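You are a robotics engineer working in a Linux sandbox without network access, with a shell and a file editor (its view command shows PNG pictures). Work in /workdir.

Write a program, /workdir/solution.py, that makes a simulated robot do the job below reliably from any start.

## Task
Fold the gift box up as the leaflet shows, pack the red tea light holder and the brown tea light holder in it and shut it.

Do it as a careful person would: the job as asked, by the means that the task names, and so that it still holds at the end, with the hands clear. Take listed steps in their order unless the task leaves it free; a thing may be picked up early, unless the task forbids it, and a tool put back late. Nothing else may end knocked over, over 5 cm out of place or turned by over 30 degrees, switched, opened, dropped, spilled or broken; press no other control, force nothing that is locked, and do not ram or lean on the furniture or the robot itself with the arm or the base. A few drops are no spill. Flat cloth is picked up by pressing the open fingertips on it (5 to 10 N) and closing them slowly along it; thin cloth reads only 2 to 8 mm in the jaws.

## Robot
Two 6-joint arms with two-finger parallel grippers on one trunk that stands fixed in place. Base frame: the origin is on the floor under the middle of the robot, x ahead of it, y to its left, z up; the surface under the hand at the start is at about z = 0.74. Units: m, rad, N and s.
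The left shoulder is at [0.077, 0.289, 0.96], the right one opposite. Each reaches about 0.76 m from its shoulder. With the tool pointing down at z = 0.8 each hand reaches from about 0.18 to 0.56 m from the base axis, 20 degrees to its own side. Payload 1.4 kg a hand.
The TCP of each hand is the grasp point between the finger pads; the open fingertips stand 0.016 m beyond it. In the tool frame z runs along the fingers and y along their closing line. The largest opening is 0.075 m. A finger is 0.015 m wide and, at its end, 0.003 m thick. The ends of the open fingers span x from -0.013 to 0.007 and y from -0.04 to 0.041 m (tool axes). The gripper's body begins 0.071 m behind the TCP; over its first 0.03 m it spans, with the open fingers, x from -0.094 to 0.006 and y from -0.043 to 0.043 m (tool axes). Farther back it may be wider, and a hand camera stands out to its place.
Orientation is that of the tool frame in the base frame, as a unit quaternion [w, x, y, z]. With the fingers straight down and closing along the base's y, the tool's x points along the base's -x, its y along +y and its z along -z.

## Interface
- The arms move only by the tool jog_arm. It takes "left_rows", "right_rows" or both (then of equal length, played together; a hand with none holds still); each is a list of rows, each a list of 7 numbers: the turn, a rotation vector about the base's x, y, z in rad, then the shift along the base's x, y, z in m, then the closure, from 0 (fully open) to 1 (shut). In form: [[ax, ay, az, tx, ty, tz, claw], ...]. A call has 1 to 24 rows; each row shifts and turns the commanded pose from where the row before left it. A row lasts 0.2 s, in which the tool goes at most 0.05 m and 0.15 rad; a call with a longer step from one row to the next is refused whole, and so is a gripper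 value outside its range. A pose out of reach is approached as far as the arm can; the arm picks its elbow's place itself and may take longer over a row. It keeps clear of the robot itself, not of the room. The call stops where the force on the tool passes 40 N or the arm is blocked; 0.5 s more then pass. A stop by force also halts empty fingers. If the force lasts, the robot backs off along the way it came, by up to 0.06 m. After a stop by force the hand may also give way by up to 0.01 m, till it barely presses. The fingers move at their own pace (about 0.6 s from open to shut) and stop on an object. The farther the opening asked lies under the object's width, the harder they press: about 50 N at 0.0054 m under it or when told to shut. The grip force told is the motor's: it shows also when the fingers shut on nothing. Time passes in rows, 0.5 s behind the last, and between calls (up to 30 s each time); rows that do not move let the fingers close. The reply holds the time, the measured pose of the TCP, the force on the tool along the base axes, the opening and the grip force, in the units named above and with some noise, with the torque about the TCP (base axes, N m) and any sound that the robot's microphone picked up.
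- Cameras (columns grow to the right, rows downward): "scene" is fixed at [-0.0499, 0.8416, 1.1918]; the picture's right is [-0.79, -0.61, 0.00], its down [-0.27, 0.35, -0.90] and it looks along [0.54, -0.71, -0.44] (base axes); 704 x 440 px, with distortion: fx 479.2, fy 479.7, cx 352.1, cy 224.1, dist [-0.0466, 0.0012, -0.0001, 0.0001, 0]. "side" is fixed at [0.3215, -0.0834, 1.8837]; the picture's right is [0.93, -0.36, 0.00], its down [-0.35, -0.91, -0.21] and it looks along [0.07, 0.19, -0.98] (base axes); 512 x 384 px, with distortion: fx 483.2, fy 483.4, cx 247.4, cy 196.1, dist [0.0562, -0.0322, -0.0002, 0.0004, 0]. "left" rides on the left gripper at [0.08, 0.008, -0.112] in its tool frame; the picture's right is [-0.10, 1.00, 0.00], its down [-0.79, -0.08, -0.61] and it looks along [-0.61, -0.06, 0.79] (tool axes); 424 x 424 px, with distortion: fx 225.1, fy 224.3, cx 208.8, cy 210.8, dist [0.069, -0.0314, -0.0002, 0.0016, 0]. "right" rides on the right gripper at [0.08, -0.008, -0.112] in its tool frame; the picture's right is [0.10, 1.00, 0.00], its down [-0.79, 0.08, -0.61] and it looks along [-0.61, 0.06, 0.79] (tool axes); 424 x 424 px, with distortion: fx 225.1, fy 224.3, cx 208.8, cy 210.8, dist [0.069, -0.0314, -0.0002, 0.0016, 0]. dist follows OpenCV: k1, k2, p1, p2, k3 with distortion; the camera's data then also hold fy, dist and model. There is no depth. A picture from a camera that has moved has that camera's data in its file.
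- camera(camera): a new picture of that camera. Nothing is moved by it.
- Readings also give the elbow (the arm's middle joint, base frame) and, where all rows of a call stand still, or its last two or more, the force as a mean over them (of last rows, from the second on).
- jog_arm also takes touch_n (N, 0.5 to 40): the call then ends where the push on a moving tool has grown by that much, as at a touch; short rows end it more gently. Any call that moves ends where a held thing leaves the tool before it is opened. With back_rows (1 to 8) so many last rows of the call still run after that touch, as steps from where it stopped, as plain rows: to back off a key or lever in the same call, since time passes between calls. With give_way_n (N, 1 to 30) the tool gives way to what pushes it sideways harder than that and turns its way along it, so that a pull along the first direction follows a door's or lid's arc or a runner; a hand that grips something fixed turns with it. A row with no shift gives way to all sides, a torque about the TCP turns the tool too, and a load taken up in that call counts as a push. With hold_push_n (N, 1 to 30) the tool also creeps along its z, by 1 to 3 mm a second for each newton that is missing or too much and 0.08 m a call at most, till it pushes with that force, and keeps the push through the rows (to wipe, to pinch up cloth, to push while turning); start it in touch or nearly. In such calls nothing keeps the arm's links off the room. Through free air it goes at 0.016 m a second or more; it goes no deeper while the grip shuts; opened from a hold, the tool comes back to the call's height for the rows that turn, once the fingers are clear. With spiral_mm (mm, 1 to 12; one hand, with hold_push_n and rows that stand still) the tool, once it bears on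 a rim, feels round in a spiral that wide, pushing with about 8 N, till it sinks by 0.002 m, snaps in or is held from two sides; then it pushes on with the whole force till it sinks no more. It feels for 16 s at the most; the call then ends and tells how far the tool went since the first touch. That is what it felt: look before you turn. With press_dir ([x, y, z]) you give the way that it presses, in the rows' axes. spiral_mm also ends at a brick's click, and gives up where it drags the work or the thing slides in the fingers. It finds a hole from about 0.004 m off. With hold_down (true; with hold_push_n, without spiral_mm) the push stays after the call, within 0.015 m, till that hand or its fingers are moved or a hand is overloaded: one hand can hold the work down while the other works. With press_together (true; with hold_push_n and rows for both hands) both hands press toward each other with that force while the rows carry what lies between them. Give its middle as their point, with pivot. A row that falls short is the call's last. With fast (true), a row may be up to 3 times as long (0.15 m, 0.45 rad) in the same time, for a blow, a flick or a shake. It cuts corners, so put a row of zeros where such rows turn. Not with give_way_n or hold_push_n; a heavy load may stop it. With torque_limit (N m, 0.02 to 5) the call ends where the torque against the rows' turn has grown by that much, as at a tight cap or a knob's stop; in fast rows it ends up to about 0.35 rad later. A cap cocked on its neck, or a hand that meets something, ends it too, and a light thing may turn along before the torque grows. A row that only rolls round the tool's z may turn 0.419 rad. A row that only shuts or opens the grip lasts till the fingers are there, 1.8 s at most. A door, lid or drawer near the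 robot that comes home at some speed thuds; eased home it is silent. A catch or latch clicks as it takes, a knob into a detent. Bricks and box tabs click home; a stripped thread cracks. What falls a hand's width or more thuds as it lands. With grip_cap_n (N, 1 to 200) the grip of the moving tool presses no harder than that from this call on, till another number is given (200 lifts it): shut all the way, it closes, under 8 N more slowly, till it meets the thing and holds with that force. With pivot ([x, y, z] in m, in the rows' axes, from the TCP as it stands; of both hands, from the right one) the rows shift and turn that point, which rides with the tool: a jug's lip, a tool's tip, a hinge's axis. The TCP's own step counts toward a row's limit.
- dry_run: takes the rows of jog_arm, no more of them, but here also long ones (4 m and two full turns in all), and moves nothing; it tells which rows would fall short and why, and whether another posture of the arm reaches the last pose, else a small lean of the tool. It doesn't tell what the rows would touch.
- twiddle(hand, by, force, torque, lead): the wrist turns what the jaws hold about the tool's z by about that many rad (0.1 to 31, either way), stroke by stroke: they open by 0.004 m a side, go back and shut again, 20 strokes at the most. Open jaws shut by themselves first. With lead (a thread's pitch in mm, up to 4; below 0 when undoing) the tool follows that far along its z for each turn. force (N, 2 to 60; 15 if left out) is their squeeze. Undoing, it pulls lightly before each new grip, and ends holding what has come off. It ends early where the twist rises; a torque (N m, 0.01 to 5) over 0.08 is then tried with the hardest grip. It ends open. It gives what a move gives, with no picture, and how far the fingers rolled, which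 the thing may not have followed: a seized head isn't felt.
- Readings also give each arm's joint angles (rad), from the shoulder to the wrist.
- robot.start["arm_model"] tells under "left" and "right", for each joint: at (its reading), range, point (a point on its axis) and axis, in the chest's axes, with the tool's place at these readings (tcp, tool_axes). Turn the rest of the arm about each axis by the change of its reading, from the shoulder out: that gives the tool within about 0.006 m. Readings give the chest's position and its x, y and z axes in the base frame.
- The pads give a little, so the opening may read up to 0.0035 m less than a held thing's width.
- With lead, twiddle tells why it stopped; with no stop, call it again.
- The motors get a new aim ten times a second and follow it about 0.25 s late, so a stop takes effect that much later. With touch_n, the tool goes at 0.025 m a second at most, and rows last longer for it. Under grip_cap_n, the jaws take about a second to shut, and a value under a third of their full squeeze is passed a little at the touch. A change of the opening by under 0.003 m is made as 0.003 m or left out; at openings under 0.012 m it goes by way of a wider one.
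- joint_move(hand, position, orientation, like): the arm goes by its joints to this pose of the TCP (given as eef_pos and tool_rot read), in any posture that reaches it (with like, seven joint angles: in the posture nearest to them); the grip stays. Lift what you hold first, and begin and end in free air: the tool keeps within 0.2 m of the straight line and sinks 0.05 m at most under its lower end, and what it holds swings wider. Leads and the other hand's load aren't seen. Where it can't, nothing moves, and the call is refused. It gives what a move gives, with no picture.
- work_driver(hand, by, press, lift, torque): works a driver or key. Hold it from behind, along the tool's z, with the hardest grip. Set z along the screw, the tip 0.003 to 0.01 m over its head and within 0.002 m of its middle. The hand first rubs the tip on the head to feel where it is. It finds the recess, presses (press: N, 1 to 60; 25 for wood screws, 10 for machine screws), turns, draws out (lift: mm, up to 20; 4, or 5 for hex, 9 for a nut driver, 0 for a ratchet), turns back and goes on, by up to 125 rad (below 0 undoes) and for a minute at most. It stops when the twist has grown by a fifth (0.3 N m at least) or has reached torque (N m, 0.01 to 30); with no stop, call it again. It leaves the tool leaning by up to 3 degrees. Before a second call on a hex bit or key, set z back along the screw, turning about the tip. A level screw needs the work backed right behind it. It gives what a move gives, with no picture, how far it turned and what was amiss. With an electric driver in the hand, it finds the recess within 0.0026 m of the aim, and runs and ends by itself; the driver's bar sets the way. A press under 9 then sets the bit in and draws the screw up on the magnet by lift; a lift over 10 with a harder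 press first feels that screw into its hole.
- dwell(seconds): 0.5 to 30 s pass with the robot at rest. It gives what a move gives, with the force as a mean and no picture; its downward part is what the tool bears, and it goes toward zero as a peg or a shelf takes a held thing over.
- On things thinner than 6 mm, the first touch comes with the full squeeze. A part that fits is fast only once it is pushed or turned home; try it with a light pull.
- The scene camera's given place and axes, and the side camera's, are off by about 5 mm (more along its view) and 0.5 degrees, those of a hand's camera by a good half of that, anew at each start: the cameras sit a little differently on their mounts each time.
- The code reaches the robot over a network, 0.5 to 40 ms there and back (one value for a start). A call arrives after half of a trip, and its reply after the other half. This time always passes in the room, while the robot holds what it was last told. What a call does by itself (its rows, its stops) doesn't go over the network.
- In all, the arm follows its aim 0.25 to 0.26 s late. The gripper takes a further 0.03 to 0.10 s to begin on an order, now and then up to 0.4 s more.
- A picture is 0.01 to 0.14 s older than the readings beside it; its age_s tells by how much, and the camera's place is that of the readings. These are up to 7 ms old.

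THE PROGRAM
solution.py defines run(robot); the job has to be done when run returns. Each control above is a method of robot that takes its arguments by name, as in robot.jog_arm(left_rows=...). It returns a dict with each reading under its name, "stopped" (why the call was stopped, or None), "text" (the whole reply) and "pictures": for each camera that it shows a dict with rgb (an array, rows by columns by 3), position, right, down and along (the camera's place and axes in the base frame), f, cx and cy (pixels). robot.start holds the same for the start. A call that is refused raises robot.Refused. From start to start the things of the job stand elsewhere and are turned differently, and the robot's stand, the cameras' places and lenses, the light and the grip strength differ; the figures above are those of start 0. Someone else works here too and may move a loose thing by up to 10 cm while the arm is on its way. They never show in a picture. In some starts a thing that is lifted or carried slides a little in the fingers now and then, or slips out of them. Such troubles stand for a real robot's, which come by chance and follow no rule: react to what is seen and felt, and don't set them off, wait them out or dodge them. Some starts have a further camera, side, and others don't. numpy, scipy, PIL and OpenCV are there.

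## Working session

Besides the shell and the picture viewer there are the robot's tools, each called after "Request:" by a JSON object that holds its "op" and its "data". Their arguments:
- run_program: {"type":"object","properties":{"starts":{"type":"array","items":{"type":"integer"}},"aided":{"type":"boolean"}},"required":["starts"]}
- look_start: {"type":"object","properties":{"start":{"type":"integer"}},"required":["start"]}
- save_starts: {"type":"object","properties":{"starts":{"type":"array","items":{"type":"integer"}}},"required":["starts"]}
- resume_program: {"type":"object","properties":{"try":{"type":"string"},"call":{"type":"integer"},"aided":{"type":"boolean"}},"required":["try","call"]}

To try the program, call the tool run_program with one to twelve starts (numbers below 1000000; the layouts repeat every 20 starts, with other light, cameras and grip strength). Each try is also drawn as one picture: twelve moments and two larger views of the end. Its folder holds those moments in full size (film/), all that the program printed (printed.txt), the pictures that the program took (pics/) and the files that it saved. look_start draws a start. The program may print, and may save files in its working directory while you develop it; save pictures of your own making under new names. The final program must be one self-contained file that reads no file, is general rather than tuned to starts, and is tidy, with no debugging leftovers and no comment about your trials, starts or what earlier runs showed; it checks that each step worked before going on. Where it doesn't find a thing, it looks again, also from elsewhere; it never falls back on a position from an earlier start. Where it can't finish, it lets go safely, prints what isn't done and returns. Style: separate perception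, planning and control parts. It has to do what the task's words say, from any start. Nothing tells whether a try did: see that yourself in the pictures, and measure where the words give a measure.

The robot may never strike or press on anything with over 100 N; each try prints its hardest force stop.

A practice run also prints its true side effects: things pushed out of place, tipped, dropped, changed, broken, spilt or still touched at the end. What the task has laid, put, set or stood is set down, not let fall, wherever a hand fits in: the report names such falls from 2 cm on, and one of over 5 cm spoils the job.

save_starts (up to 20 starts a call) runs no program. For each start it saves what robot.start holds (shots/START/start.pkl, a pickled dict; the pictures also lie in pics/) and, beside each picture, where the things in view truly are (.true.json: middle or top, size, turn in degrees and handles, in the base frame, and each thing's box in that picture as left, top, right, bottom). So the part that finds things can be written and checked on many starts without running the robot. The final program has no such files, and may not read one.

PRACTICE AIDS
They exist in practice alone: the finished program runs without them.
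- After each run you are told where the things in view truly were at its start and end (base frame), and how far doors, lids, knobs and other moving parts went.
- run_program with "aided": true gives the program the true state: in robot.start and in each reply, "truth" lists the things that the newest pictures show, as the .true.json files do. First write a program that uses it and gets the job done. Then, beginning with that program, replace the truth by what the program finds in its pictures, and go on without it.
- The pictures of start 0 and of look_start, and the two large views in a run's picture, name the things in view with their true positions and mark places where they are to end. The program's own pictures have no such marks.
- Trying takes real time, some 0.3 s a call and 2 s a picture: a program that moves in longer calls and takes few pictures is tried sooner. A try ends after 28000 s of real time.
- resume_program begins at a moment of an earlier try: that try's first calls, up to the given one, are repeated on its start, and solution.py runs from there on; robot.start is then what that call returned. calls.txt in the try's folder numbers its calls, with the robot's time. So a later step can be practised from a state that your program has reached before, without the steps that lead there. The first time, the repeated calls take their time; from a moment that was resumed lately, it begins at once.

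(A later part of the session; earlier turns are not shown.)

```bash
cd /workdir && sed -n 1,300p src/50_planning.py
```

```text
# ======================================================================================
# Planning
# ======================================================================================

@dataclass
class Aim:
    """A pose of a hand, its opening, and the force that it exerts at a point of the tool."""

    pose: np.ndarray
    opening: float
    force: np.ndarray = field(default_factory=lambda: np.zeros(3))
    point: np.ndarray = field(default_factory=lambda: fingertip(0, 0.0))

    def moved(self, motion):
        return Aim(motion @ self.pose, self.opening, rotate(motion[:3, :3], self.force), self.point)

    def raised(self, height):
        return Aim(frame(origin=Z * height) @ self.pose, self.opening, point=self.point)

    def backed(self, distance):
        return Aim(self.pose @ frame(origin=-Z * distance), self.opening, point=self.point)


def attitude(flip, roll=0.0, pitch=0.0):
    """Fingers down and closing along x, finger `flip` towards +x.

    Roll lifts that finger by turning about y; pitch leans the hand about its closing line.
    """
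    return spin(-Y, roll) @ np.c_[flip * Y, flip * X, -Z] @ spin(Y, pitch)


def tip_aim(site, at, rotation, opening, finger=0, force=(0, 0, 0), squeeze=0.0):
    """The aim that puts a fingertip at a point; point, rotation and force are in the site's frame."""
    point = fingertip(finger, opening)
    point[0] = 4.0 if rotation[2, 0] < 0.05 else -3.0
    local = Aim(frame(rotation, at - rotate(rotation, point)), max(opening - squeeze, 0.0),
                np.array(force, float), point)
    return local.moved(site)


def leaning(leans, yaws=8, ways=8):
    """Attitudes with the fingers down, turned and leant every way, each with its lean."""
    return [(spin(rotate(spin(Z, way), X), lean) @ spin(Z, yaw) @ attitude(1), lean)
            for lean in leans for way in np.arange(ways if lean else 1) * 360 / ways
            for yaw in np.arange(yaws) * 360 / yaws]


def body_clearance(centres):
    """Clearance from the robot's own base plate, as its guard reckons it."""
    beyond = np.stack([centres[..., 0] - 168, np.maximum(784 - centres[..., 2], centres[..., 2] - 877)], -1)
    distance = np.linalg.norm(np.maximum(beyond, 0), axis=-1) + np.minimum(beyond.max(-1), 0)
    return (distance - SPHERE_RADII).min(-1) + 16


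def arm_clearance(centres, others):
    """Clearance between two arms, as the robot's guard reckons it."""
    distance = np.linalg.norm(centres[..., :, None, :] - others[..., None, :, :], axis=-1)
    return (distance - SPHERE_RADII[:, None] - SPHERE_RADII).min((-1, -2)) + 16


def other(side):
    return SIDES[side == "left"]


@dataclass
class Option:
    """One way of doing a step: the choices made, its key aims, and how it is rated."""

    choice: object
    aims: list
    cost: float = 0.0
    room: float = 1.0


@dataclass
class Plan:
    """Which hand works in which way, how the other one helps, and the merit of that."""

    merit: float = -np.inf
    side: str = None
    work: Option = None
    help: Option = None


class Planner:
    """Rates aims by how much room the arm has there: 1 is ample, 0 just touches a limit."""

    def __init__(self, tracker, room):
        self.tracker, self.room = tracker, room

    def joints(self, side, aims, motions=np.eye(4)):
        """True and commanded joint angles for the aims, carried along by each of the motions."""
        motions = motions[..., None, :, :]
        poses = motions @ np.array([aim.pose for aim in aims])
        forces = rotate(motions[..., :3, :3], [aim.force for aim in aims])
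        true, reading = self.tracker.joints_for(side, poses)
        return true, reading + self.tracker.arms[side].lead(true, place(poses, [aim.point for aim in aims]), forces)

    def room_at(self, side, true, commanded, openings):
        arm = self.tracker.arms[side]
        room = (np.minimum(arm.margin(commanded), arm.margin(true)) - 0.03) / 0.12
        fit = room > 0
        openings = np.broadcast_to(openings, room.shape)[fit]
        guard = body_clearance(arm.spheres(commanded[fit], openings)) / 20
        things = (self.room.clearance(arm.spheres(true[fit], openings)) - SPHERE_RADII).min(-1) / 15
        room[fit] = np.minimum(room[fit], np.minimum(guard, things))
        return np.minimum(room, 1.0)

    def card(self, touched=(), poses=None):
        """A search tree of points on the raised panels, but for the named ones."""
        poses = self.tracker.panel_poses() if poses is None else poses
        panels = np.r_[BLANK.face_panel, BLANK.edge_panel]
        points = place(poses[panels], np.r_[BLANK.face_point, BLANK.edge_point])
        kept = ~np.isin(panels, [BLANK.index[name] for name in touched]) & (points[:, 2] > TABLE + 8)
        return cKDTree(np.r_[points[kept], np.zeros((1, 3))])

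    @staticmethod
    def card_room(card, poses, openings):
        """Room between the hand and the table or the card."""
        centres = carry(poses, hand_spheres(openings))
        radii = SPHERE_RADII[:centres.shape[-2]]
        room = np.minimum((centres[..., 2] - radii - TABLE)[..., radii > 10].min(-1),
                          (card.query(centres, distance_upper_bound=60)[0] - radii).min(-1))
        return (room + 2) / 8

    def rate_card_room(self, options, touched=(), poses=None, spare=0.0):
        """Limit the options' room to what the card leaves, and drop those that are left with none."""
        card = self.card(touched, poses)
        for option in options:
            room = self.card_room(card, np.array([aim.pose for aim in option.aims]), [aim.opening for aim in option.aims])
            option.room = min(option.room, room.min() - spare)
        return [option for option in options if option.room > 0.15]

    def merits(self, side, options, motions=np.eye(4)):
        """For each motion of the box and each option, the least room along its aims less its cost."""
        aims = [aim for option in options for aim in option.aims]
        room = self.room_at(side, *self.joints(side, aims, motions), [aim.opening for aim in aims])
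        tips = np.array([carry(aim.pose, fingertip([-1, 1], aim.opening)) for aim in aims])
        inside = place(motions[..., None, None, :, :], tips)[..., 0].min(-1) - self.room.front
        room = np.where([aim.force[2] < -5 for aim in aims], np.minimum(room, inside / 20 - 0.2), room)
        starts = np.cumsum([0] + [len(option.aims) for option in options[:-1]])
        room = np.minimum(np.minimum.reduceat(room, starts, -1), [option.room for option in options])
        return np.where(room > 0.15, room - [option.cost for option in options], -np.inf)

    def _swept(self, side, option, motion):
        """The arm's spheres at an option's aims, both as they truly are and as they are commanded."""
        openings = [aim.opening for aim in option.aims]
        return np.array([self.tracker.arms[side].spheres(q, openings) for q in self.joints(side, option.aims, motion)])

    def choose(self, works, helps=None, motion=np.eye(4), sides=SIDES):
        """The best plan for the box as it stands, or as it would stand after a motion."""
        best = Plan()
        for side in sides if works and helps != [] else ():
            merits = self.merits(side, works, motion)
            if helps is None:
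                best = max(best, Plan(merits.max(), side, works[merits.argmax()]), key=lambda plan: plan.merit)
                continue
            help_merits = self.merits(other(side), helps, motion)
            ranked = [k for k in np.argsort(-help_merits)[:120] if help_merits[k] > best.merit]
            helpers = np.array([self._swept(other(side), helps[k], motion) for k in ranked])
            for i in np.argsort(-merits)[:25] if ranked else ():
                if merits[i] <= best.merit:
                    break
                worker = self._swept(side, works[i], motion)
                apart = arm_clearance(worker[:, :, None], helpers[:, :, None]).min((1, 2, 3))
                together = np.minimum(merits[i], help_merits[ranked]) - np.maximum(1 - apart / 50, 0)
                together[apart < 15] = -np.inf
                if together.max() > best.merit:
                    best = Plan(together.max(), side, works[i], helps[ranked[together.argmax()]])
        return best

    def route(self, side, reading, aim, opening, others):
        """Aims that lead through free air from the present joint readings to the aim, and their room.

        The straight way in joint space is compared with many that pass through two via points.
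        """
        arm, card = self.tracker.arms[side], self.card()
        ends = np.array([self.tracker.hand_pose(side, reading), aim.pose])
        goal = self.tracker.joints_for(side, aim.pose)[1]
        chance = np.random.default_rng(0)
        shifts = chance.normal(size=(160, 2, 3)) * (50, 50, 40) * chance.random((160, 1, 1)) * 1.6
        shifts[..., 2] = abs(shifts[..., 2])
        shifts[:5] = np.arange(5)[:, None, None] * 25 * Z
        vias = self.tracker.joints_for(side, frame(origin=shifts) @ ends)[1]
        vias = vias[~np.isnan(vias).any((1, 2))]
        if not len(vias):
            return [], -np.inf
        paths = np.concatenate([np.linspace(reading, vias[:, 0], 5)[1:], np.linspace(vias[:, 0], vias[:, 1], 21)[1:],
                                np.linspace(vias[:, 1], goal, 5)[1:]]).swapaxes(0, 1)
        poses = self.tracker.hand_pose(side, paths)
        spheres = arm.spheres(paths, opening)
        apart = cKDTree(others).query(spheres, k=6)
        room = np.min([self.room_at(side, paths + self.tracker.state[Tracker.OFFSETS[side]], paths, opening),
                       self.card_room(card, frame(origin=-10 * Z) @ poses, opening),
                       ((apart[0] - np.tile(SPHERE_RADII, 2)[apart[1]]).min(-1) - SPHERE_RADII + 8).min(-1) / 25], 0)
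        room = np.minimum(room + np.maximum(1 - room[:, -1:], 0) * (np.arange(28) > 23), 1).min(1)
        best = np.argmax(room - np.linalg.norm(np.diff(poses[..., :3, 3], axis=1), axis=-1).sum(1) / 1000)
        kept = paths[best, [3, *range(5, 24, 2), 27]]
        kept = kept[np.r_[abs(np.diff(kept, axis=0)).max(1) > 1e-3, True]]
        return [Aim(pose, aim.opening) for pose in self.tracker.hand_pose(side, kept)], room[best]


@dataclass
class Stroke:
    """One hand folds a panel: the inner finger pins its parent down while the outer one swings it up.

    Points are in the crease's frame.  The hand rolls about the inner fingertip, which stands
    `inset` inside the crease.  A low panel is dragged up by friction on its edge; a steep one
    is pushed over by closing the jaws.
    """

    length: float
    lead: float     # of the length, a strip next to the crease that turns half as far
    flip: int
    pitch: float
    along: float
    roll: float

    PRESS = 20.0
    STEEP = 35.0

    def inset(self, angle):
        return min(67 - polar(self.length, angle)[0], 46.0)

    def gap(self, inset, roll, angle):
        """The opening at which the outer finger holds the panel at this angle, and the lever it has."""
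        radii = np.linspace(0, self.length - self.lead, 97)
        face = np.outer(radii, polar(1, angle)) + polar(self.lead, angle / 2) + polar(HALF_CARD, angle - 90)
        face += (inset, -HALF_CARD)
        across = np.where(face @ polar(1, roll + 90) >= -3.0 * (angle < 90), face @ polar(1, roll), -np.inf)
        return across.max(), radii[across.argmax()]

    def first_roll(self, start):
        return -3.0 if start < 8 else 0.0

    def course(self, inset, start, goal):
        """Pairs of the hand's roll and the panel's angle, from its start towards a goal."""
        first = self.first_roll(start)
        if start > self.STEEP:
            angles = np.linspace(start, goal, 2 + int((goal - start) / 8))[1:]
            rolls = np.minimum(np.maximum(angles - 82, np.minimum((angles - start) / 3, 8)), self.roll)
            return [(roll, angle) for roll, angle in zip(rolls, angles) if self.gap(inset, roll, angle)[0] > 12]
        rolls = np.linspace(first, self.roll - 6 * (start < 8), 9)[1:]
        height = (polar(self.length, start) + (inset, -HALF_CARD)) @ polar(1, first + 90)
        lifts = height - np.array([inset, -HALF_CARD]) @ polar(1, rolls + 90)
        return list(zip(rolls, np.minimum(rolls + np.degrees(np.arcsin(np.minimum(lifts / self.length, 1))), goal)))

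    def aim(self, site, inset, roll, opening, press=0.0, push=0.0, squeeze=0.0):
        return tip_aim(site, (-inset, self.along, HALF_CARD), attitude(self.flip, roll, self.pitch),
                       opening, -self.flip, (-push, 0, -press), squeeze)

    def key_aims(self, site):
        first = self.inset(0)
        return [self.aim(site, first, -3, OPEN).raised(55), self.aim(site, first, -3, OPEN, self.PRESS, 3),
                self.aim(site, first, self.roll, 55, self.PRESS, 3), self.aim(site, 45, self.roll, 60, self.PRESS, 3),
                self.aim(site, 45, self.roll, 25, self.PRESS, 3)]


# For each kind of panel: its length, its leading strip, and the best places along it for each flip.
STROKES = {"side": (47.9, 0, (0, -25, 25, -50, 50)), "wing": (39.7, 0, (0, -15, 15)),
           "flap": (39.3, 0, (0, -30, 30)), "wall top": (52.0, 6.6, (20, 10)), "front wall": (53.5, 0, (20, 10))}


def moving_with(name):
    return [n for n, moved in zip(BLANK.names, BLANK.moved_by[:, BLANK.index[name]]) if moved]


def stroke_options(planner, name):
    length, lead, places = next(value for key, value in STROKES.items() if name.endswith(key))
    site = BLANK.crease_frame(planner.tracker.panel_poses(), name)
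    options = []
    for flip, pitch, along, roll in product((1, -1), (0, -12, 12, -24, 24), places, (38, 32)):
        stroke = Stroke(length, lead, flip, pitch, along * flip, roll)
        cost = abs(pitch) / 100 + abs(along - places[0]) / 400 + (38 - roll) / 30
        options.append(Option(stroke, stroke.key_aims(site), cost))
    return planner.rate_card_room(options, moving_with(name) + ["near front ear", "far front ear"])


def pin_options(planner, spots, force):
    """Ways for shut fingers to pin the blank down at one of some spots, each given with its cost."""
    options = []
    for (x, y, cost), (rotation, lean) in product(spots, leaning((0, 20, 38), 4, 6)):
        aim = tip_aim(planner.tracker.box, (x, y, HALF_CARD), rotation, 0.0, force=(0, 0, -force))
        options.append(Option(None, [aim.raised(60), aim], cost + lean / 200))
    return planner.rate_card_room(options, spare=0.7)


@dataclass
class Twist:
    """The jaws take an upright ear by its top edge and turn it round its crease, up to `limit`."""

    name: str
    flip: int
    pitch: float
    limit: float

    DEPTH = 14.0
    HALF_HEIGHT = 21.5
```

```bash
cd /workdir && sed -n 300,570p src/50_planning.py
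```

```text
    HALF_HEIGHT = 21.5

    def aim(self, poses, angle, opening):
        site = BLANK.crease_frame(poses, self.name)
        up, along = Y * np.sign(site[2, 1]), self.flip * rotate(spin(-Y, angle), X)
        rotation = np.c_[along, np.cross(-up, along), -up] @ spin(Y, self.pitch)
        tip = along * self.flip * (34 + 6 * self.flip) + up * (self.HALF_HEIGHT - self.DEPTH)
        return Aim(frame(rotation, tip - rotate(rotation, Z * TIP_Z)), opening, point=Z * TIP_Z).moved(site)


def twist_options(planner, name, goal):
    poses, start, options = planner.tracker.panel_poses(), planner.tracker.angle(name), []
    limits = [goal] + [limit for limit in (105, 75) if start + 60 < limit < goal]
    for flip, pitch, limit in product((1, -1), (0, -12, 12, -24, 24), limits):
        twist = Twist(name, flip, pitch, limit)
        first = twist.aim(poses, start, 30)
        aims = [first.raised(45), first] + [twist.aim(poses, a, 0) for a in np.linspace(start, limit, 4)[1:]]
        options.append(Option(twist, aims, abs(pitch) / 100 + 0.2 * (limit < goal) + 0.1 * (limit < 100 < goal)))
    return planner.rate_card_room(options, [name, BLANK.panels[name].parent])


@dataclass
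class RollOver:
    """The outer finger stands the front wall up, the inner one folds the inner wall down, and both squeeze.

    Points are in the frame of the front wall's crease.
    """

    flip: int
    pitch: float
    along: float
    roll: float

    def aim(self, site, tip, roll, opening, force=(0, 0)):
        """The aim that has the outer fingertip at a point."""
        return tip_aim(site, (tip[0], self.along, tip[1]), attitude(self.flip, roll, self.pitch), opening,
                       self.flip, (force[0], 0, force[1]))

    def raising(self, site, angle, push=0.0, back_off=0.0):
        up = polar(1, self.roll + 90)
        if angle < self.roll + 90:
            tip = polar(53.5, angle + 3) - 14 * up
        else:
            tip = polar(39.5, angle) + polar(HALF_CARD, angle - 90)
        return self.aim(site, np.maximum(tip + (back_off, 0), (0, 2)), self.roll, OPEN, polar(push, angle + 90))

    def folding(self, site):
        steps = ((40, self.roll, 48, -8, 0), (39, -27, 45, -5, -5), (33, -13, 41, -3, -8), (28, -3, 37, -2, -8),
                 (24, 0, 30, -2, -6), (20, 0, 20, -1, -4), (18, 0, 10, 0, -2))
        return [self.aim(site, (HALF_CARD, height), roll, opening, force) for height, roll, opening, *force in steps]


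def roll_over_options(planner):
    site = BLANK.crease_frame(planner.tracker.panel_poses(), "front wall")
    start, options = planner.tracker.angle("front wall"), []
    for flip, pitch, along, roll in product((1, -1), (0, -12, 12, -24, 24), (20, 0, 40), (-42, -36)):
        fold = RollOver(flip, pitch, along * flip, roll)
        first = fold.raising(site, start, back_off=10)
        aims = [first.raised(70), first, fold.raising(site, 90, 8), *fold.folding(site)[2::2]]
        options.append(Option(fold, aims, abs(pitch) / 100 + abs(along - 20) / 400 + (roll + 42) / 40))
    return planner.rate_card_room(options, moving_with("front wall") + ["near front ear", "far front ear"])


@dataclass
class Pinch:
    """The jaws take an upright wall from above, to slide the box over the table."""

    name: str
    flip: int
    pitch: float
    along: float

    def aim(self, tracker, opening):
        site = BLANK.crease_frame(tracker.panel_poses(), self.name)
        middle = -3.3 if self.name == "front wall" else 30 / np.tan(np.radians(tracker.angle(self.name)))
        height = 19 if self.name.endswith("wing") else 25
        return tip_aim(site, (middle, self.along, height), attitude(self.flip, 0, self.pitch), opening)


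def pinch_options(planner):
    tracker, options = planner.tracker, []
    for name in ("near side", "far side", "front wall", "near wing", "far wing"):
        if 55 < tracker.angle(name) < 110 and (tracker.angle("back wall") < 5 or not name.endswith("wing")):
            pinches = [Pinch(name, *choice) for choice in product((1, -1), (0, -15, 15, -28, 28), (0, -30, 30))]
            options += planner.rate_card_room(
                [Option(pinch, [pinch.aim(tracker, 34).raised(55), pinch.aim(tracker, 34)],
                        abs(pinch.pitch) / 150 + abs(pinch.along) / 500 + 0.1 * name.endswith("wing"))
                 for pinch in pinches], [name, "wall top", "inner wall"])
    return options


def part_way(box, motion, share):
    """The motions that take the box these shares of the way, turning it about its middle."""
    middle, share = box[:3, 3], np.asarray(share, float)
    yaw = np.arctan2(motion[..., 1, 0], motion[..., 0, 0])
    shift = place(motion, middle) - middle
    return frame(origin=shift * share[..., None]) @ pivot(turn(Z, yaw * share), middle)


def relocation(planner, works, helps, to_beat):
    """A motion of the box that gives a step more room, with the plan for sliding it there; else None."""
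    tracker, box = planner.tracker, planner.tracker.box
    goals = np.array(list(product(range(240, 461, 18), range(-100, 301, 33), range(-45, 46, 15))), float)
    motions = frame(spin(Z, goals[:, 2]), np.c_[goals[:, :2], np.full(len(goals), box[2, 3])]) @ inverse(box)
    edges = place(tracker.panel_poses()[BLANK.edge_panel], BLANK.edge_point)[::5]
    least = np.minimum(planner.room.clearance(edges) - 3, 14)
    for share in (1, 0.75, 0.5, 0.25):
        moved = carry(part_way(box, motions, share), edges)
        motions = motions[(planner.room.clearance(moved) > (least if share < 1 else 10)).all(1)]
    motions = motions[place(motions, box[:3, 3])[:, 0] > planner.room.front + 55]
    pinches = pinch_options(planner)
    if not (len(motions) and pinches and works):
        return None
    slides = np.array([np.minimum(planner.merits(side, pinches, motions), planner.merits(side, pinches)) for side in SIDES])
    effort = np.linalg.norm(carry(motions, edges) - edges, axis=-1).max(1) / 2000
    effort += np.maximum(0.5 - slides.max((0, 2)), 0)
    motions, slides, effort = motions[effort < 1], slides[:, effort < 1], effort[effort < 1]
    hopes = np.array([planner.merits(side, works, motions).max(1) for side in SIDES])
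    if helps:
        some = helps[::1 + len(helps) // 60]
        hopes = np.minimum(hopes, [planner.merits(other(side), some, motions).max(1) + 0.1 for side in SIDES])
    hopes, best = hopes.max(0) - effort, None
    for i in np.argsort(-hopes)[:40]:
        if hopes[i] <= to_beat:
            break
        merit = planner.choose(works, helps, motions[i]).merit - effort[i]
        if merit > to_beat:
            side, k = np.unravel_index(slides[:, i].argmax(), slides[:, i].shape)
            to_beat, best = merit, (motions[i], Plan(merit, SIDES[side], pinches[k]))
    return best


def posed(tracker, **angles):
    """The panels' poses with some angles changed."""
    state = tracker.state.copy()
    for name, degrees in angles.items():
        state[3 + BLANK.index[name.replace("_", " ")]] = np.radians(degrees)
    return tracker.panel_poses(state)


@dataclass
class Swing:
    """The jaws lift the lid by its flap until a gap stays under it; one finger then pushes it upright."""

    flip: int
    pitch: float
    along: float
    roll: float

    LIFT = 52.0

    def lifting(self, tracker, elevation, opening):
        give = min(elevation / 2.2, 14)
        site = BLANK.crease_frame(posed(tracker, back_wall=elevation - give, lid=give), "flap")
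        flap = tracker.angle("flap") - give / 4
        x, z = polar(16, flap)
        return tip_aim(site, (x, self.along, z), attitude(self.flip, flap - 90, self.pitch), opening)

    def pushing(self, site, start):
        """Aims from behind the lid's edge, under it and up; the site is the back wall's crease."""
        under = max(start - 8, 2.5)
        tips = [polar(240, under), polar(190, under + 1)] + [polar(174, a) for a in np.linspace(start + 10, 104, 8)]
        return [tip_aim(site, (x, self.along, z), attitude(self.flip, self.roll, self.pitch), OPEN, self.flip,
                        (-push, 0, 0)) for (x, z), push in zip(tips, np.linspace(0, 2, len(tips)))]


def swing_options(planner):
    tracker, options = planner.tracker, []
    site = BLANK.crease_frame(tracker.panel_poses(), "back wall")
    for choice in product((1, -1), (0, -12, 12, -24, 24), (0, -30, 30), (-42, -34)):
        swing = Swing(*choice)
        first = swing.lifting(tracker, 0, 26)
        aims = [first.backed(45), first, swing.lifting(tracker, swing.LIFT, 0), *swing.pushing(site, 14)[::3]]
        options.append(Option(swing, aims, abs(swing.pitch) / 100 + abs(swing.along) / 400 + (swing.roll + 42) / 60))
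    return planner.rate_card_room(options, ["flap", "lid"])


LID_HINGE = np.array([0.0, 47.9])
LID_LENGTH = 152.5


@dataclass
class Straddle:
    """One finger swings the lid down while the other comes to back the box from behind.

    Points are in the frame of the back wall's crease; `gape` is the angle by which the lid is open.
    """

    flip: int
    pitch: float
    along: float
    roll: float

    LEVER = 58.0

    def aim(self, site, tip, opening=OPEN, force=(0, 0)):
        return tip_aim(site, (tip[0], self.along, tip[1]), attitude(self.flip, self.roll, self.pitch), opening,
                       -self.flip, (force[0], 0, force[1]))

    def on_lid(self, site, gape, press=0.0, backing=None):
        tip = LID_HINGE + polar(self.LEVER, 180 - gape) + polar(HALF_CARD + 1, 90 - gape)
        opening = OPEN if backing is None else (HALF_CARD - tip[0]) / np.cos(np.radians(self.roll))
        return self.aim(site, tip, opening, polar(press, 270 - gape) - (backing or 0, 0))

    def behind(self, site):
        return self.aim(site, (125, 112))


def straddle_options(planner):
    site, options = BLANK.crease_frame(planner.tracker.panel_poses(), "back wall"), []
    for flip, pitch, along, roll in product((1, -1), (0, -12, 12, -24, 24), (0, -30, 30), (-32,)):
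        straddle = Straddle(flip, pitch, along, roll)
        aims = [straddle.behind(site), straddle.on_lid(site, 90, 2), straddle.on_lid(site, 25, 3, 4),
                straddle.on_lid(site, 0, 5)]
        options.append(Option(straddle, aims, abs(pitch) / 100 + abs(along) / 400))
    return options


@dataclass
class Tuck:
    """Shut fingers stop the box from the front, then push the flap in over the front wall.

    Points are in the frame of the back wall's crease.
    """

    flip: int
    pitch: float
    along: float
    roll: float

    def aim(self, site, tip, push=0.0):
        return tip_aim(site, (tip[0], self.along, tip[1]), attitude(self.flip, self.roll, self.pitch), 0.0,
                       force=(push, 0, 0))

    def stop(self, site, push=0.0, back_off=0.0):
        return self.aim(site, (-167.5 - back_off, 36), push)

    def on_flap(self, site, gape, angle, push=0.0, back_off=0.0):
        way = 180 - gape + angle
        tip = LID_HINGE + polar(LID_LENGTH, 180 - gape) + polar(28, way) + polar(4 + back_off, way - 90)
        return self.aim(site, tip, push)


def tuck_options(planner):
    site, options = BLANK.crease_frame(planner.tracker.panel_poses(), "back wall"), []
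    for flip, pitch, along, roll in product((1, -1), (0, -12, 12, -24, 24), (0, -25, 25), (48, 42)):
        tuck = Tuck(flip, pitch, along, roll)
        aims = [tuck.stop(site, 0, 15).raised(60), tuck.stop(site, 3), tuck.on_flap(site, 25, 60, 0, 15),
                tuck.on_flap(site, 13, 112, 5)]
        options.append(Option(tuck, aims, abs(pitch) / 100 + abs(along) / 400 + (48 - roll) / 60))
    return options


def viewing_options(target):
    """Ways for a hand to stand high above a point so that its camera has it in the clear."""
    options, sight = [], rotate(spin(-Y, 14), Z)
    for (rotation, lean), distance in product(leaning((0, 12, 24), 12, 6), (450, 410, 370)):
        eye = target - rotate(rotation, sight) * distance
        aim = Aim(frame(rotation, eye - rotate(rotation, (80, 0, -112))), OPEN)
        askew = 1 - abs(rotation[0, 0])
        if aim.pose[2, 3] > TABLE + 205:
            options.append(Option(None, [aim], (450 - distance) / 300 + askew / 3 + (1 + rotate(rotation, sight)[2])))
    return options
```

```bash
cd /workdir && cat src/60_control.py src/70_job.py
```

```text
# ======================================================================================
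# Control
# ======================================================================================

class Halted(Exception):
    """The robot stopped a move or could not follow it."""


class Body:
    """Moves the arms to aims and takes pictures, keeping the tracker in step."""

    def __init__(self, robot):
        self.robot, self.reply = robot, robot.start
        self.arms = {side: Arm(robot.start["arm_model"][side], robot.start["chest position"]) for side in SIDES}
        self.tracker = Tracker(self.arms)
        self.planner = Planner(self.tracker, None)
        self.command = {side: self.read_pose(side) for side in SIDES}
        self.wanted_opening = {side: OPEN for side in SIDES}
        self.mount_shifts = {side: [] for side in SIDES}
        self.clicks = 0

    def read_pose(self, side):
        w, x, y, z = self.reply[side + "_tool_rot"]
        return frame(Rotation.from_quat([x, y, z, w]).as_matrix(), 1000 * np.array(self.reply[side + "_eef_pos"]))

    def reading(self, side):
        """The joint angles as read, less what the links give under the present load."""
        q, aimed = self.arms[side].solve(np.array([self.read_pose(side), self.command[side]]))
        if np.isnan(q).any():
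            return np.array(self.reply[side + "_joint angles"])[Arm.JOINTS]
        return q - Arm.FLEX * np.nan_to_num(aimed - q)

    def opening(self, side):
        return 1000 * self.reply[side + "_gripper_width"]

    def pose(self, side):
        return self.tracker.hand_pose(side, self.reading(side))

    def here(self, side):
        return Aim(self.pose(side), self.wanted_opening[side])

    def force(self, side, point):
        """The force that a point of the tool exerts, judged by how far the joints trail their aim."""
        arm, q = self.arms[side], self.reading(side)
        torque = Arm.STIFFNESS * (arm.solve(self.command[side]) - q) / (1 + Arm.FLEX)
        weight = 1 / np.array([0.4, 0.7, 0.5, 0.06, 0.06, 0.08])
        leverage = arm.leverage(q, place(arm.pose(q), point))
        return np.linalg.lstsq(leverage * weight[:, None], np.nan_to_num(torque) * weight, rcond=None)[0]

    def _rows(self, paths, step):
        """Rows for each hand that take it through its aims, in step with the other hand."""
        goals = {side: self.arms[side].pose(self.planner.joints(side, aims)[1]) for side, aims in paths.items()}
        if np.isnan(list(goals.values())).any():
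            raise Halted("an aim is out of reach")
        rows = {side: [] for side in paths}
        for k in range(len(next(iter(paths.values())))):
            ways = {side: np.r_[rotation_vector(goals[side][k, :3, :3] @ self.command[side][:3, :3].T),
                                (goals[side][k, :3, 3] - self.command[side][:3, 3]) / 1000] for side in paths}
            count = 1 + int(max(max(np.linalg.norm(way[:3]) / 0.14, np.linalg.norm(way[3:]) * 1000 / step)
                                for way in ways.values()))
            for side, aims in paths.items():
                for opening in np.linspace(self.wanted_opening[side], aims[k].opening, count + 1)[1:]:
                    rows[side].append(np.r_[ways[side] / count, np.clip(1 - opening / OPEN, 0, 1)].tolist())
                self.command[side], self.wanted_opening[side] = goals[side][k], aims[k].opening
        return rows

    def move_together(self, paths, step=8.0, grip=None):
        """Take hands through their aims, by at most `step` a row, with the grip limited to `grip` newtons."""
        rows = self._rows(paths, step)
        options = {} if grip is None else {"grip_cap_n": grip}
        for first in range(0, len(next(iter(rows.values()))), 24):
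            self.reply = self.robot.jog_arm(**{side + "_rows": rows[side][first:first + 24] for side in rows}, **options)
            self.clicks += self.reply.get("heard", "").count("click")
            trouble = self.reply["stopped"] or next((v for k, v in self.reply.items() if "reach" in k), None)
            if trouble:
                self.command.update({side: self.read_pose(side) for side in paths})
                raise Halted(trouble)

    def move(self, side, aims, step=8.0, grip=None):
        self.move_together({side: aims}, step, grip)

    def servo(self, aims, limit, step=6.0):
        """Go to an aim with each hand, leading it by what it now trails, up to about `limit` newtons."""
        paths = {}
        for side, aim in aims.items():
            arm, reading = self.arms[side], self.reading(side)
            most = limit * np.linalg.norm(arm.leverage(reading, place(arm.pose(reading), aim.point)), axis=1)
            lead = np.clip(arm.solve(self.command[side]) - reading, -most / Arm.STIFFNESS, most / Arm.STIFFNESS)
            pose = self.tracker.hand_pose(side, self.tracker.joints_for(side, aim.pose)[1] + lead)
            paths[side] = [Aim(pose, aim.opening, point=aim.point)]
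        self.move_together(paths, step)

    def glide(self, side, aims, step=20.0):
        """Move through free air; the next move then starts from where the hand has truly come to rest."""
        self.move(side, aims, step)
        self.command[side] = self.read_pose(side)

    def settle(self, side, aim, step=20.0):
        """Go through free air to an aim and correct what the joints' friction leaves."""
        for _ in range(3):
            self.glide(side, [aim], step)
            if np.linalg.norm(place(self.pose(side), aim.point) - place(aim.pose, aim.point)) < 2.0:
                break

    def rise(self, side, height=75.0):
        """Lift a hand straight up until its fingertips are that high above the table."""
        here = self.here(side)
        lowest = carry(here.pose, fingertip(np.array([-1, 1]), self.opening(side)))[:, 2].min()
        if lowest < TABLE + height - 8:
            self.glide(side, [here.raised(TABLE + height - lowest)])

    def _route(self, side, aim):
        second, arm = other(side), self.arms[other(side)]
        joints = np.array([self.reading(second), arm.solve(self.command[second])])
        spheres = arm.spheres(np.where(np.isnan(joints), joints[0], joints), self.opening(second))
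        opening = max(aim.opening, self.opening(side))
        return self.planner.route(side, self.reading(side), aim, opening, spheres.reshape(-1, 3))

    def travel(self, side, aim, make_way=True):
        """Go through free air to an aim, if need be after sending the other arm out of the way."""
        for attempt in range(3):
            try:
                self.rise(side)
                route, room = self._route(side, aim)
                if make_way and (room < 0.6 or attempt):
                    self.park(other(side))
                    route, room = self._route(side, aim)
                if room > 0:
                    return self.glide(side, route, 45.0)
            except Halted:
                pass
        raise Halted("no free way")

    def wait(self, seconds):
        if seconds >= 0.5:
            self.reply = self.robot.dwell(seconds=float(min(seconds, 30)))

    def view(self, side):
        """A new picture from a hand's camera, with the camera's place on the hand."""
        view = View(self.robot.camera(camera=side)["pictures"][side])
        mount, shifts = inverse(self.read_pose(side)) @ view.pose, self.mount_shifts[side]
        if self.opening(side) > OPEN - 0.5 and len(shifts) < 7 and self.pose(side)[2, 3] > TABLE + 50:
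            shifts += [shift for shift in [mount_shift(view, mount)] if shift is not None]
        if shifts:
            mount = frame(origin=np.median(shifts, 0)) @ mount
        view.pose = self.pose(side) @ mount
        view.hide_own_hand(mount, self.opening(side))
        second = other(side)
        true = self.reading(second) + self.tracker.state[Tracker.OFFSETS[second]]
        view.hide_spheres(self.arms[second].spheres(true, self.opening(second)), SPHERE_RADII)
        return view, mount

    def look(self, side):
        """Bring the estimate up to date from a hand's camera; tells whether the box was recognised."""
        view, mount = self.view(side)
        return self.tracker.observe(view, side, self.reading(side), mount) > Tracker.GOOD_FIT

    def park(self, side):
        way = 1 if side == "left" else -1
        aim = tip_aim(np.eye(4), (235, way * 520, 925), spin(Z, way * 55 + 90) @ attitude(1), OPEN)
        if np.linalg.norm(aim.pose[:3, 3] - self.pose(side)[:3, 3]) > 30:
            self.travel(side, aim, make_way=False)


# ======================================================================================
# The job
# ======================================================================================

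def rest_angle(reached, held):
    """Where a crease comes to rest after having been bent to an angle and held there for a while."""
    return reached - (10 + 0.4 * reached) * (0.76 + 0.26 * np.exp(-held / 15))


class Job:
    def __init__(self, robot):
        self.body = Body(robot)
        self.tracker, self.planner = self.body.tracker, self.body.planner

    def site(self, name):
        return BLANK.crease_frame(self.tracker.panel_poses(), name)

    @staticmethod
    def creases(name):
        return ("wall top", "inner wall") if name == "wall top" else (name,)

    def bend(self, name):
        return sum(self.tracker.angle(crease) for crease in self.creases(name))

    def slide(self, motion, plan):
        """Take the box by a wall and slide it over the table."""
        body, tracker, side, pinch = self.body, self.tracker, plan.side, plan.work.choice
        goal = motion @ tracker.box
        note("slide", side, pinch, goal[:2, 3], np.degrees(np.arctan2(goal[1, 0], goal[0, 0])), plan.merit)
        body.park(other(side))
        body.travel(side, plan.work.aims[0])
        body.look(side)
        body.settle(side, pinch.aim(tracker, 34).raised(35))
        body.settle(side, pinch.aim(tracker, 34), 8)
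        held, motion = pinch.aim(tracker, 0), goal @ inverse(tracker.box)
        body.move(side, [held] * 6, grip=30)
        body.move(side, [held.raised(2).moved(m) for m in part_way(tracker.box, motion, np.linspace(0, 1, 9))], 14)
        free = pinch.aim(tracker, 34).moved(motion)
        body.glide(side, [free, free, free, free.raised(60)], 12)
        tracker.expect_box(goal, 6, 4)
        body.move(side, [Aim(free.raised(70).pose, OPEN)] * 2)
        body.look(side)

    def arrange(self, ways, ample=0.6):
        """Plan a step, after sliding the box to where the arms have more room for it if need be."""
        plan = self.planner.choose(*ways())
        for _ in range(2):
            move = plan.merit < ample and relocation(self.planner, *ways(), max(plan.merit + 0.15, -1))
            if not move:
                break
            self.slide(*move)
            plan = self.planner.choose(*ways())
        if plan.side is None:
            raise Unfinished("the arms have no room")
        return plan

    def stroke(self, side, name, stroke, goal, hold):
        """Swing a panel towards an angle with one hand and let it go again; tells how far it went."""
        body, site, start = self.body, self.site(name), self.bend(name)
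        inset, roll, angle, held = stroke.inset(start), stroke.first_roll(start), start, 0
        steep, press = start > stroke.STEEP, stroke.PRESS
        touch = stroke.aim(site, inset, roll, OPEN, 3)
        body.settle(side, touch.raised(10))
        try:
            body.move(side, [touch], 5)
            body.move(side, [stroke.aim(site, inset, roll, OPEN, press)], 9)
            body.move(side, [stroke.aim(site, inset, roll, stroke.gap(inset, roll, start)[0], press, 2,
                                        0 if steep else 6)], grip=16 if steep else 13)
            inset = -place(inverse(site) @ body.pose(side), fingertip(-stroke.flip, body.opening(side)))[0]
            note("grip", inset, body.opening(side))
            aims = []
            for roll, angle in stroke.course(inset, start, goal):
                aims.append(stroke.aim(site, inset, roll, stroke.gap(inset, roll, angle)[0], press, 3,
                                       1 if steep else 6))
            body.move(side, aims, 12)
            note("top", angle, aims[-1].opening)
            held = hold if angle > goal - 1 else 0
            body.wait(held)
            body.move(side, [stroke.aim(site, inset, roll * 0.7, min(body.opening(side) + 25, OPEN), 12),
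                             stroke.aim(site, inset, 0, OPEN, 8)], 12)
        except Halted:
            angle = min(angle, goal - 10)
        body.glide(side, [stroke.aim(site, inset, 0, OPEN).raised(45)], 15)
        count = len(self.creases(name))
        for crease in self.creases(name):
            self.tracker.expect_angle(crease, max(rest_angle(angle / count, held), start / count), 10 / count)
        self.tracker.loosen(3, 1)
        body.look(side)
        note("rest", rest_angle(angle, held))
        return angle

    def fold_up(self, name, low, goal, hold=25):
        """Crease a panel, by bending it towards a goal, until it rests at `low` degrees or more."""
        plan = self.arrange(lambda: (stroke_options(self.planner, name), None))
        side = plan.side
        note(name, side, plan.work.choice, plan.merit)
        self.body.park(other(side))
        self.body.travel(side, plan.work.aims[0])
        self.body.look(side)
        for _ in range(9):
            final = self.bend(name) > 48
            reached = self.stroke(side, name, plan.work.choice, goal if final else min(goal, 125), hold * final)
            if self.bend(name) >= low:
                break
            if reached > goal - 1:
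                goal += (low + 3 - self.bend(name)) / 0.7

    def pin(self, side, option):
        body, before = self.body, self.tracker.box
        body.travel(side, option.aims[0])
        body.look(side)
        aim = option.aims[1].moved(self.tracker.box @ inverse(before))
        body.settle(side, aim.raised(10))
        body.move(side, [Aim(aim.pose, 0.0, -3 * Z, aim.point)], 5)
        body.move(side, [aim], 9)

    def unpin(self, side):
        self.body.glide(side, [self.body.here(side).raised(25)], 12)

    def twist(self, side, twist, hold):
        body, tracker = self.body, self.tracker
        poses, start = tracker.panel_poses(), tracker.angle(twist.name)
        rest = rest_angle(twist.limit, hold)
        body.settle(side, twist.aim(poses, start, 30).raised(25))
        body.settle(side, twist.aim(poses, start, 30), 8)
        body.move(side, [twist.aim(poses, start, 0)] * 7, grip=15)
        note("grip")
        body.move(side, [twist.aim(poses, angle, 0) for angle in np.linspace(start, twist.limit, 16)], 12)
        note("turned", twist.limit)
        body.wait(hold)
        body.move(side, [twist.aim(poses, angle, 0) for angle in np.linspace(twist.limit, rest, 6)[1:]], 12)
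        free = twist.aim(poses, rest, 22)
        body.glide(side, [free, free, free, free.raised(50)], 12)
        tracker.expect_angle(twist.name, rest, 8)
        body.look(side)
        note("rest", rest)

    def fold_ear(self, name, low=78, high=90):
        body, tracker, hold = self.body, self.tracker, 15
        goal = brentq(lambda a: rest_angle(a, hold) - (low + high) / 2, 0, 200)
        spots = [(x, y, abs(y) / 1200) for x in (-50, 0, 50) for y in (-165, -105, -45, 45, 105, 180)]
        for _ in range(4):
            plan = self.planner.choose(twist_options(self.planner, name, goal), pin_options(self.planner, spots, 9))
            side, twist = plan.side, plan.work.choice
            note(name, side, plan.merit, twist, place(inverse(tracker.box) @ plan.help.aims[1].pose, Z * TIP_Z))
            self.pin(other(side), plan.help)
            body.travel(side, plan.work.aims[0], make_way=False)
            body.look(side)
            self.twist(side, twist, hold * (twist.limit == goal))
            self.unpin(other(side))
            if tracker.angle(name) >= low:
                break
            if twist.limit == goal:
                goal += ((low + high) / 2 - tracker.angle(name)) / 0.7

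    def roll_over(self):
        body, tracker = self.body, self.tracker
        spots = [(x, y, y / 400) for x in (-35, 0, 35) for y in (20, 40, 58)]
        plan = self.planner.choose(roll_over_options(self.planner), pin_options(self.planner, spots, 20))
        side, fold = plan.side, plan.work.choice
        note(side, plan.merit, fold, place(inverse(tracker.box) @ plan.help.aims[1].pose, Z * TIP_Z))
        self.pin(other(side), plan.help)
        body.travel(side, plan.work.aims[0], make_way=False)
        body.look(side)
        site, start = self.site("front wall"), tracker.angle("front wall")
        first = fold.raising(site, start, back_off=10)
        body.settle(side, first.raised(40))
        body.settle(side, first, 8)
        note("start")
        body.move(side, [fold.raising(site, angle, 8 * min((angle - start) / 35, 1))
                         for angle in np.linspace(start, 90, 8)])
        note("raised")
        for aim in fold.folding(site):
            body.move(side, [aim], grip=40)
            note("fold")
        for opening in (26, 22, 20):
            body.move(side, [fold.aim(site, (HALF_CARD, 14), 0, opening, (-3, -8))] * 3, grip=60)
            note("down")
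            height = place(inverse(site) @ body.pose(side), Z * TIP_Z)[2]
            body.move(side, [fold.aim(site, (HALF_CARD, height), 0, 0.0, (-3, 0))] * 6)
            note("squeezed", [k for k in body.reply if "_" not in k], body.opening(side))
            if body.opening(side) < 11 and height < 25:
                break
        free = fold.aim(site, (11, 20), 0, 30)
        body.glide(side, [free, free, free.raised(60)], 12)
        self.unpin(other(side))
        note("done")

    def elevation(self):
        return self.tracker.angle("back wall") + self.tracker.angle("lid")

    def lift_lid(self, side, swing):
        body, tracker, start, rest = self.body, self.tracker, self.elevation(), 14
        body.settle(side, swing.lifting(tracker, start, 26).backed(32))
        body.settle(side, swing.lifting(tracker, start, 26), 8)
        body.move(side, [swing.lifting(tracker, start, 0)] * 6, grip=30)
        body.move(side, [swing.lifting(tracker, a, 0) for a in np.linspace(start, swing.LIFT, 8)], 12)
        body.wait(4)
        note("lifted")
        body.move(side, [swing.lifting(tracker, a, 0) for a in np.linspace(swing.LIFT, rest, 5)], 12)
        free = swing.lifting(tracker, rest, 45)
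        body.glide(side, [free, free, free, Aim(free.backed(50).pose, OPEN)], 12)
        tracker.expect_angle("back wall", rest, 5)
        tracker.expect_angle("lid", 0, 3)
        body.look(side)

    def push_lid_up(self, side, swing):
        body, tracker = self.body, self.tracker
        aims = swing.pushing(self.site("back wall"), self.elevation())
        body.glide(side, [aims[0].raised(75)])
        body.settle(side, aims[0], 12)
        for aim in aims[1:]:
            body.move(side, [aim], 10)
            note("push")
        body.wait(12)
        back = rotate(tracker.box[:3, :3], Y)
        body.glide(side, [aims[-1].moved(frame(origin=back * 175 - Z * 15)),
                          aims[-1].moved(frame(origin=back * 200 + Z * 50))], 14)
        tracker.expect_angle("back wall", 52, 8)
        tracker.expect_angle("lid", 2, 4)
        body.look(side)

    def raise_back(self):
        body, tracker, planner = self.body, self.tracker, self.planner
        spots = [(x, y, abs(y + 25) / 300) for x in (-35, 0, 35) for y in (-40, -25, -10)]
        plan = self.arrange(lambda: (swing_options(planner), planner.rate_card_room(
            pin_options(planner, spots, 20), poses=posed(tracker, back_wall=90, lid=20))))
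        side, swing = plan.side, plan.work.choice
        note(side, plan.merit, swing, place(inverse(tracker.box) @ plan.help.aims[1].pose, Z * TIP_Z), plan.help.cost)
        self.pin(other(side), plan.help)
        body.travel(side, plan.work.aims[0], make_way=False)
        body.look(side)
        self.lift_lid(side, swing)
        self.push_lid_up(side, swing)
        self.unpin(other(side))

    def shut(self):
        body, tracker, planner = self.body, self.tracker, self.planner
        plan = self.arrange(lambda: (straddle_options(planner), tuck_options(planner)))
        rear, front, straddle, tuck = plan.side, other(plan.side), plan.work.choice, plan.help.choice
        note(rear, plan.merit, straddle, tuck)
        body.travel(front, plan.help.aims[0])
        body.look(front)
        site = self.site("back wall")
        body.settle(front, tuck.stop(site, 0, 10), 10)
        body.move(front, [tuck.stop(site)])
        body.travel(rear, straddle.behind(site), make_way=False)
        body.look(rear)
        site = self.site("back wall")
        both("behind")
        for gape in (110, 90, 75, 60, 45, 35, 25):
            body.move_together({front: [tuck.stop(site, 2)], rear: [straddle.on_lid(site, gape, 3)]}, 10)
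            both("gape", gape)
        body.wait(8)
        self.keep = rear, front, straddle, tuck
```

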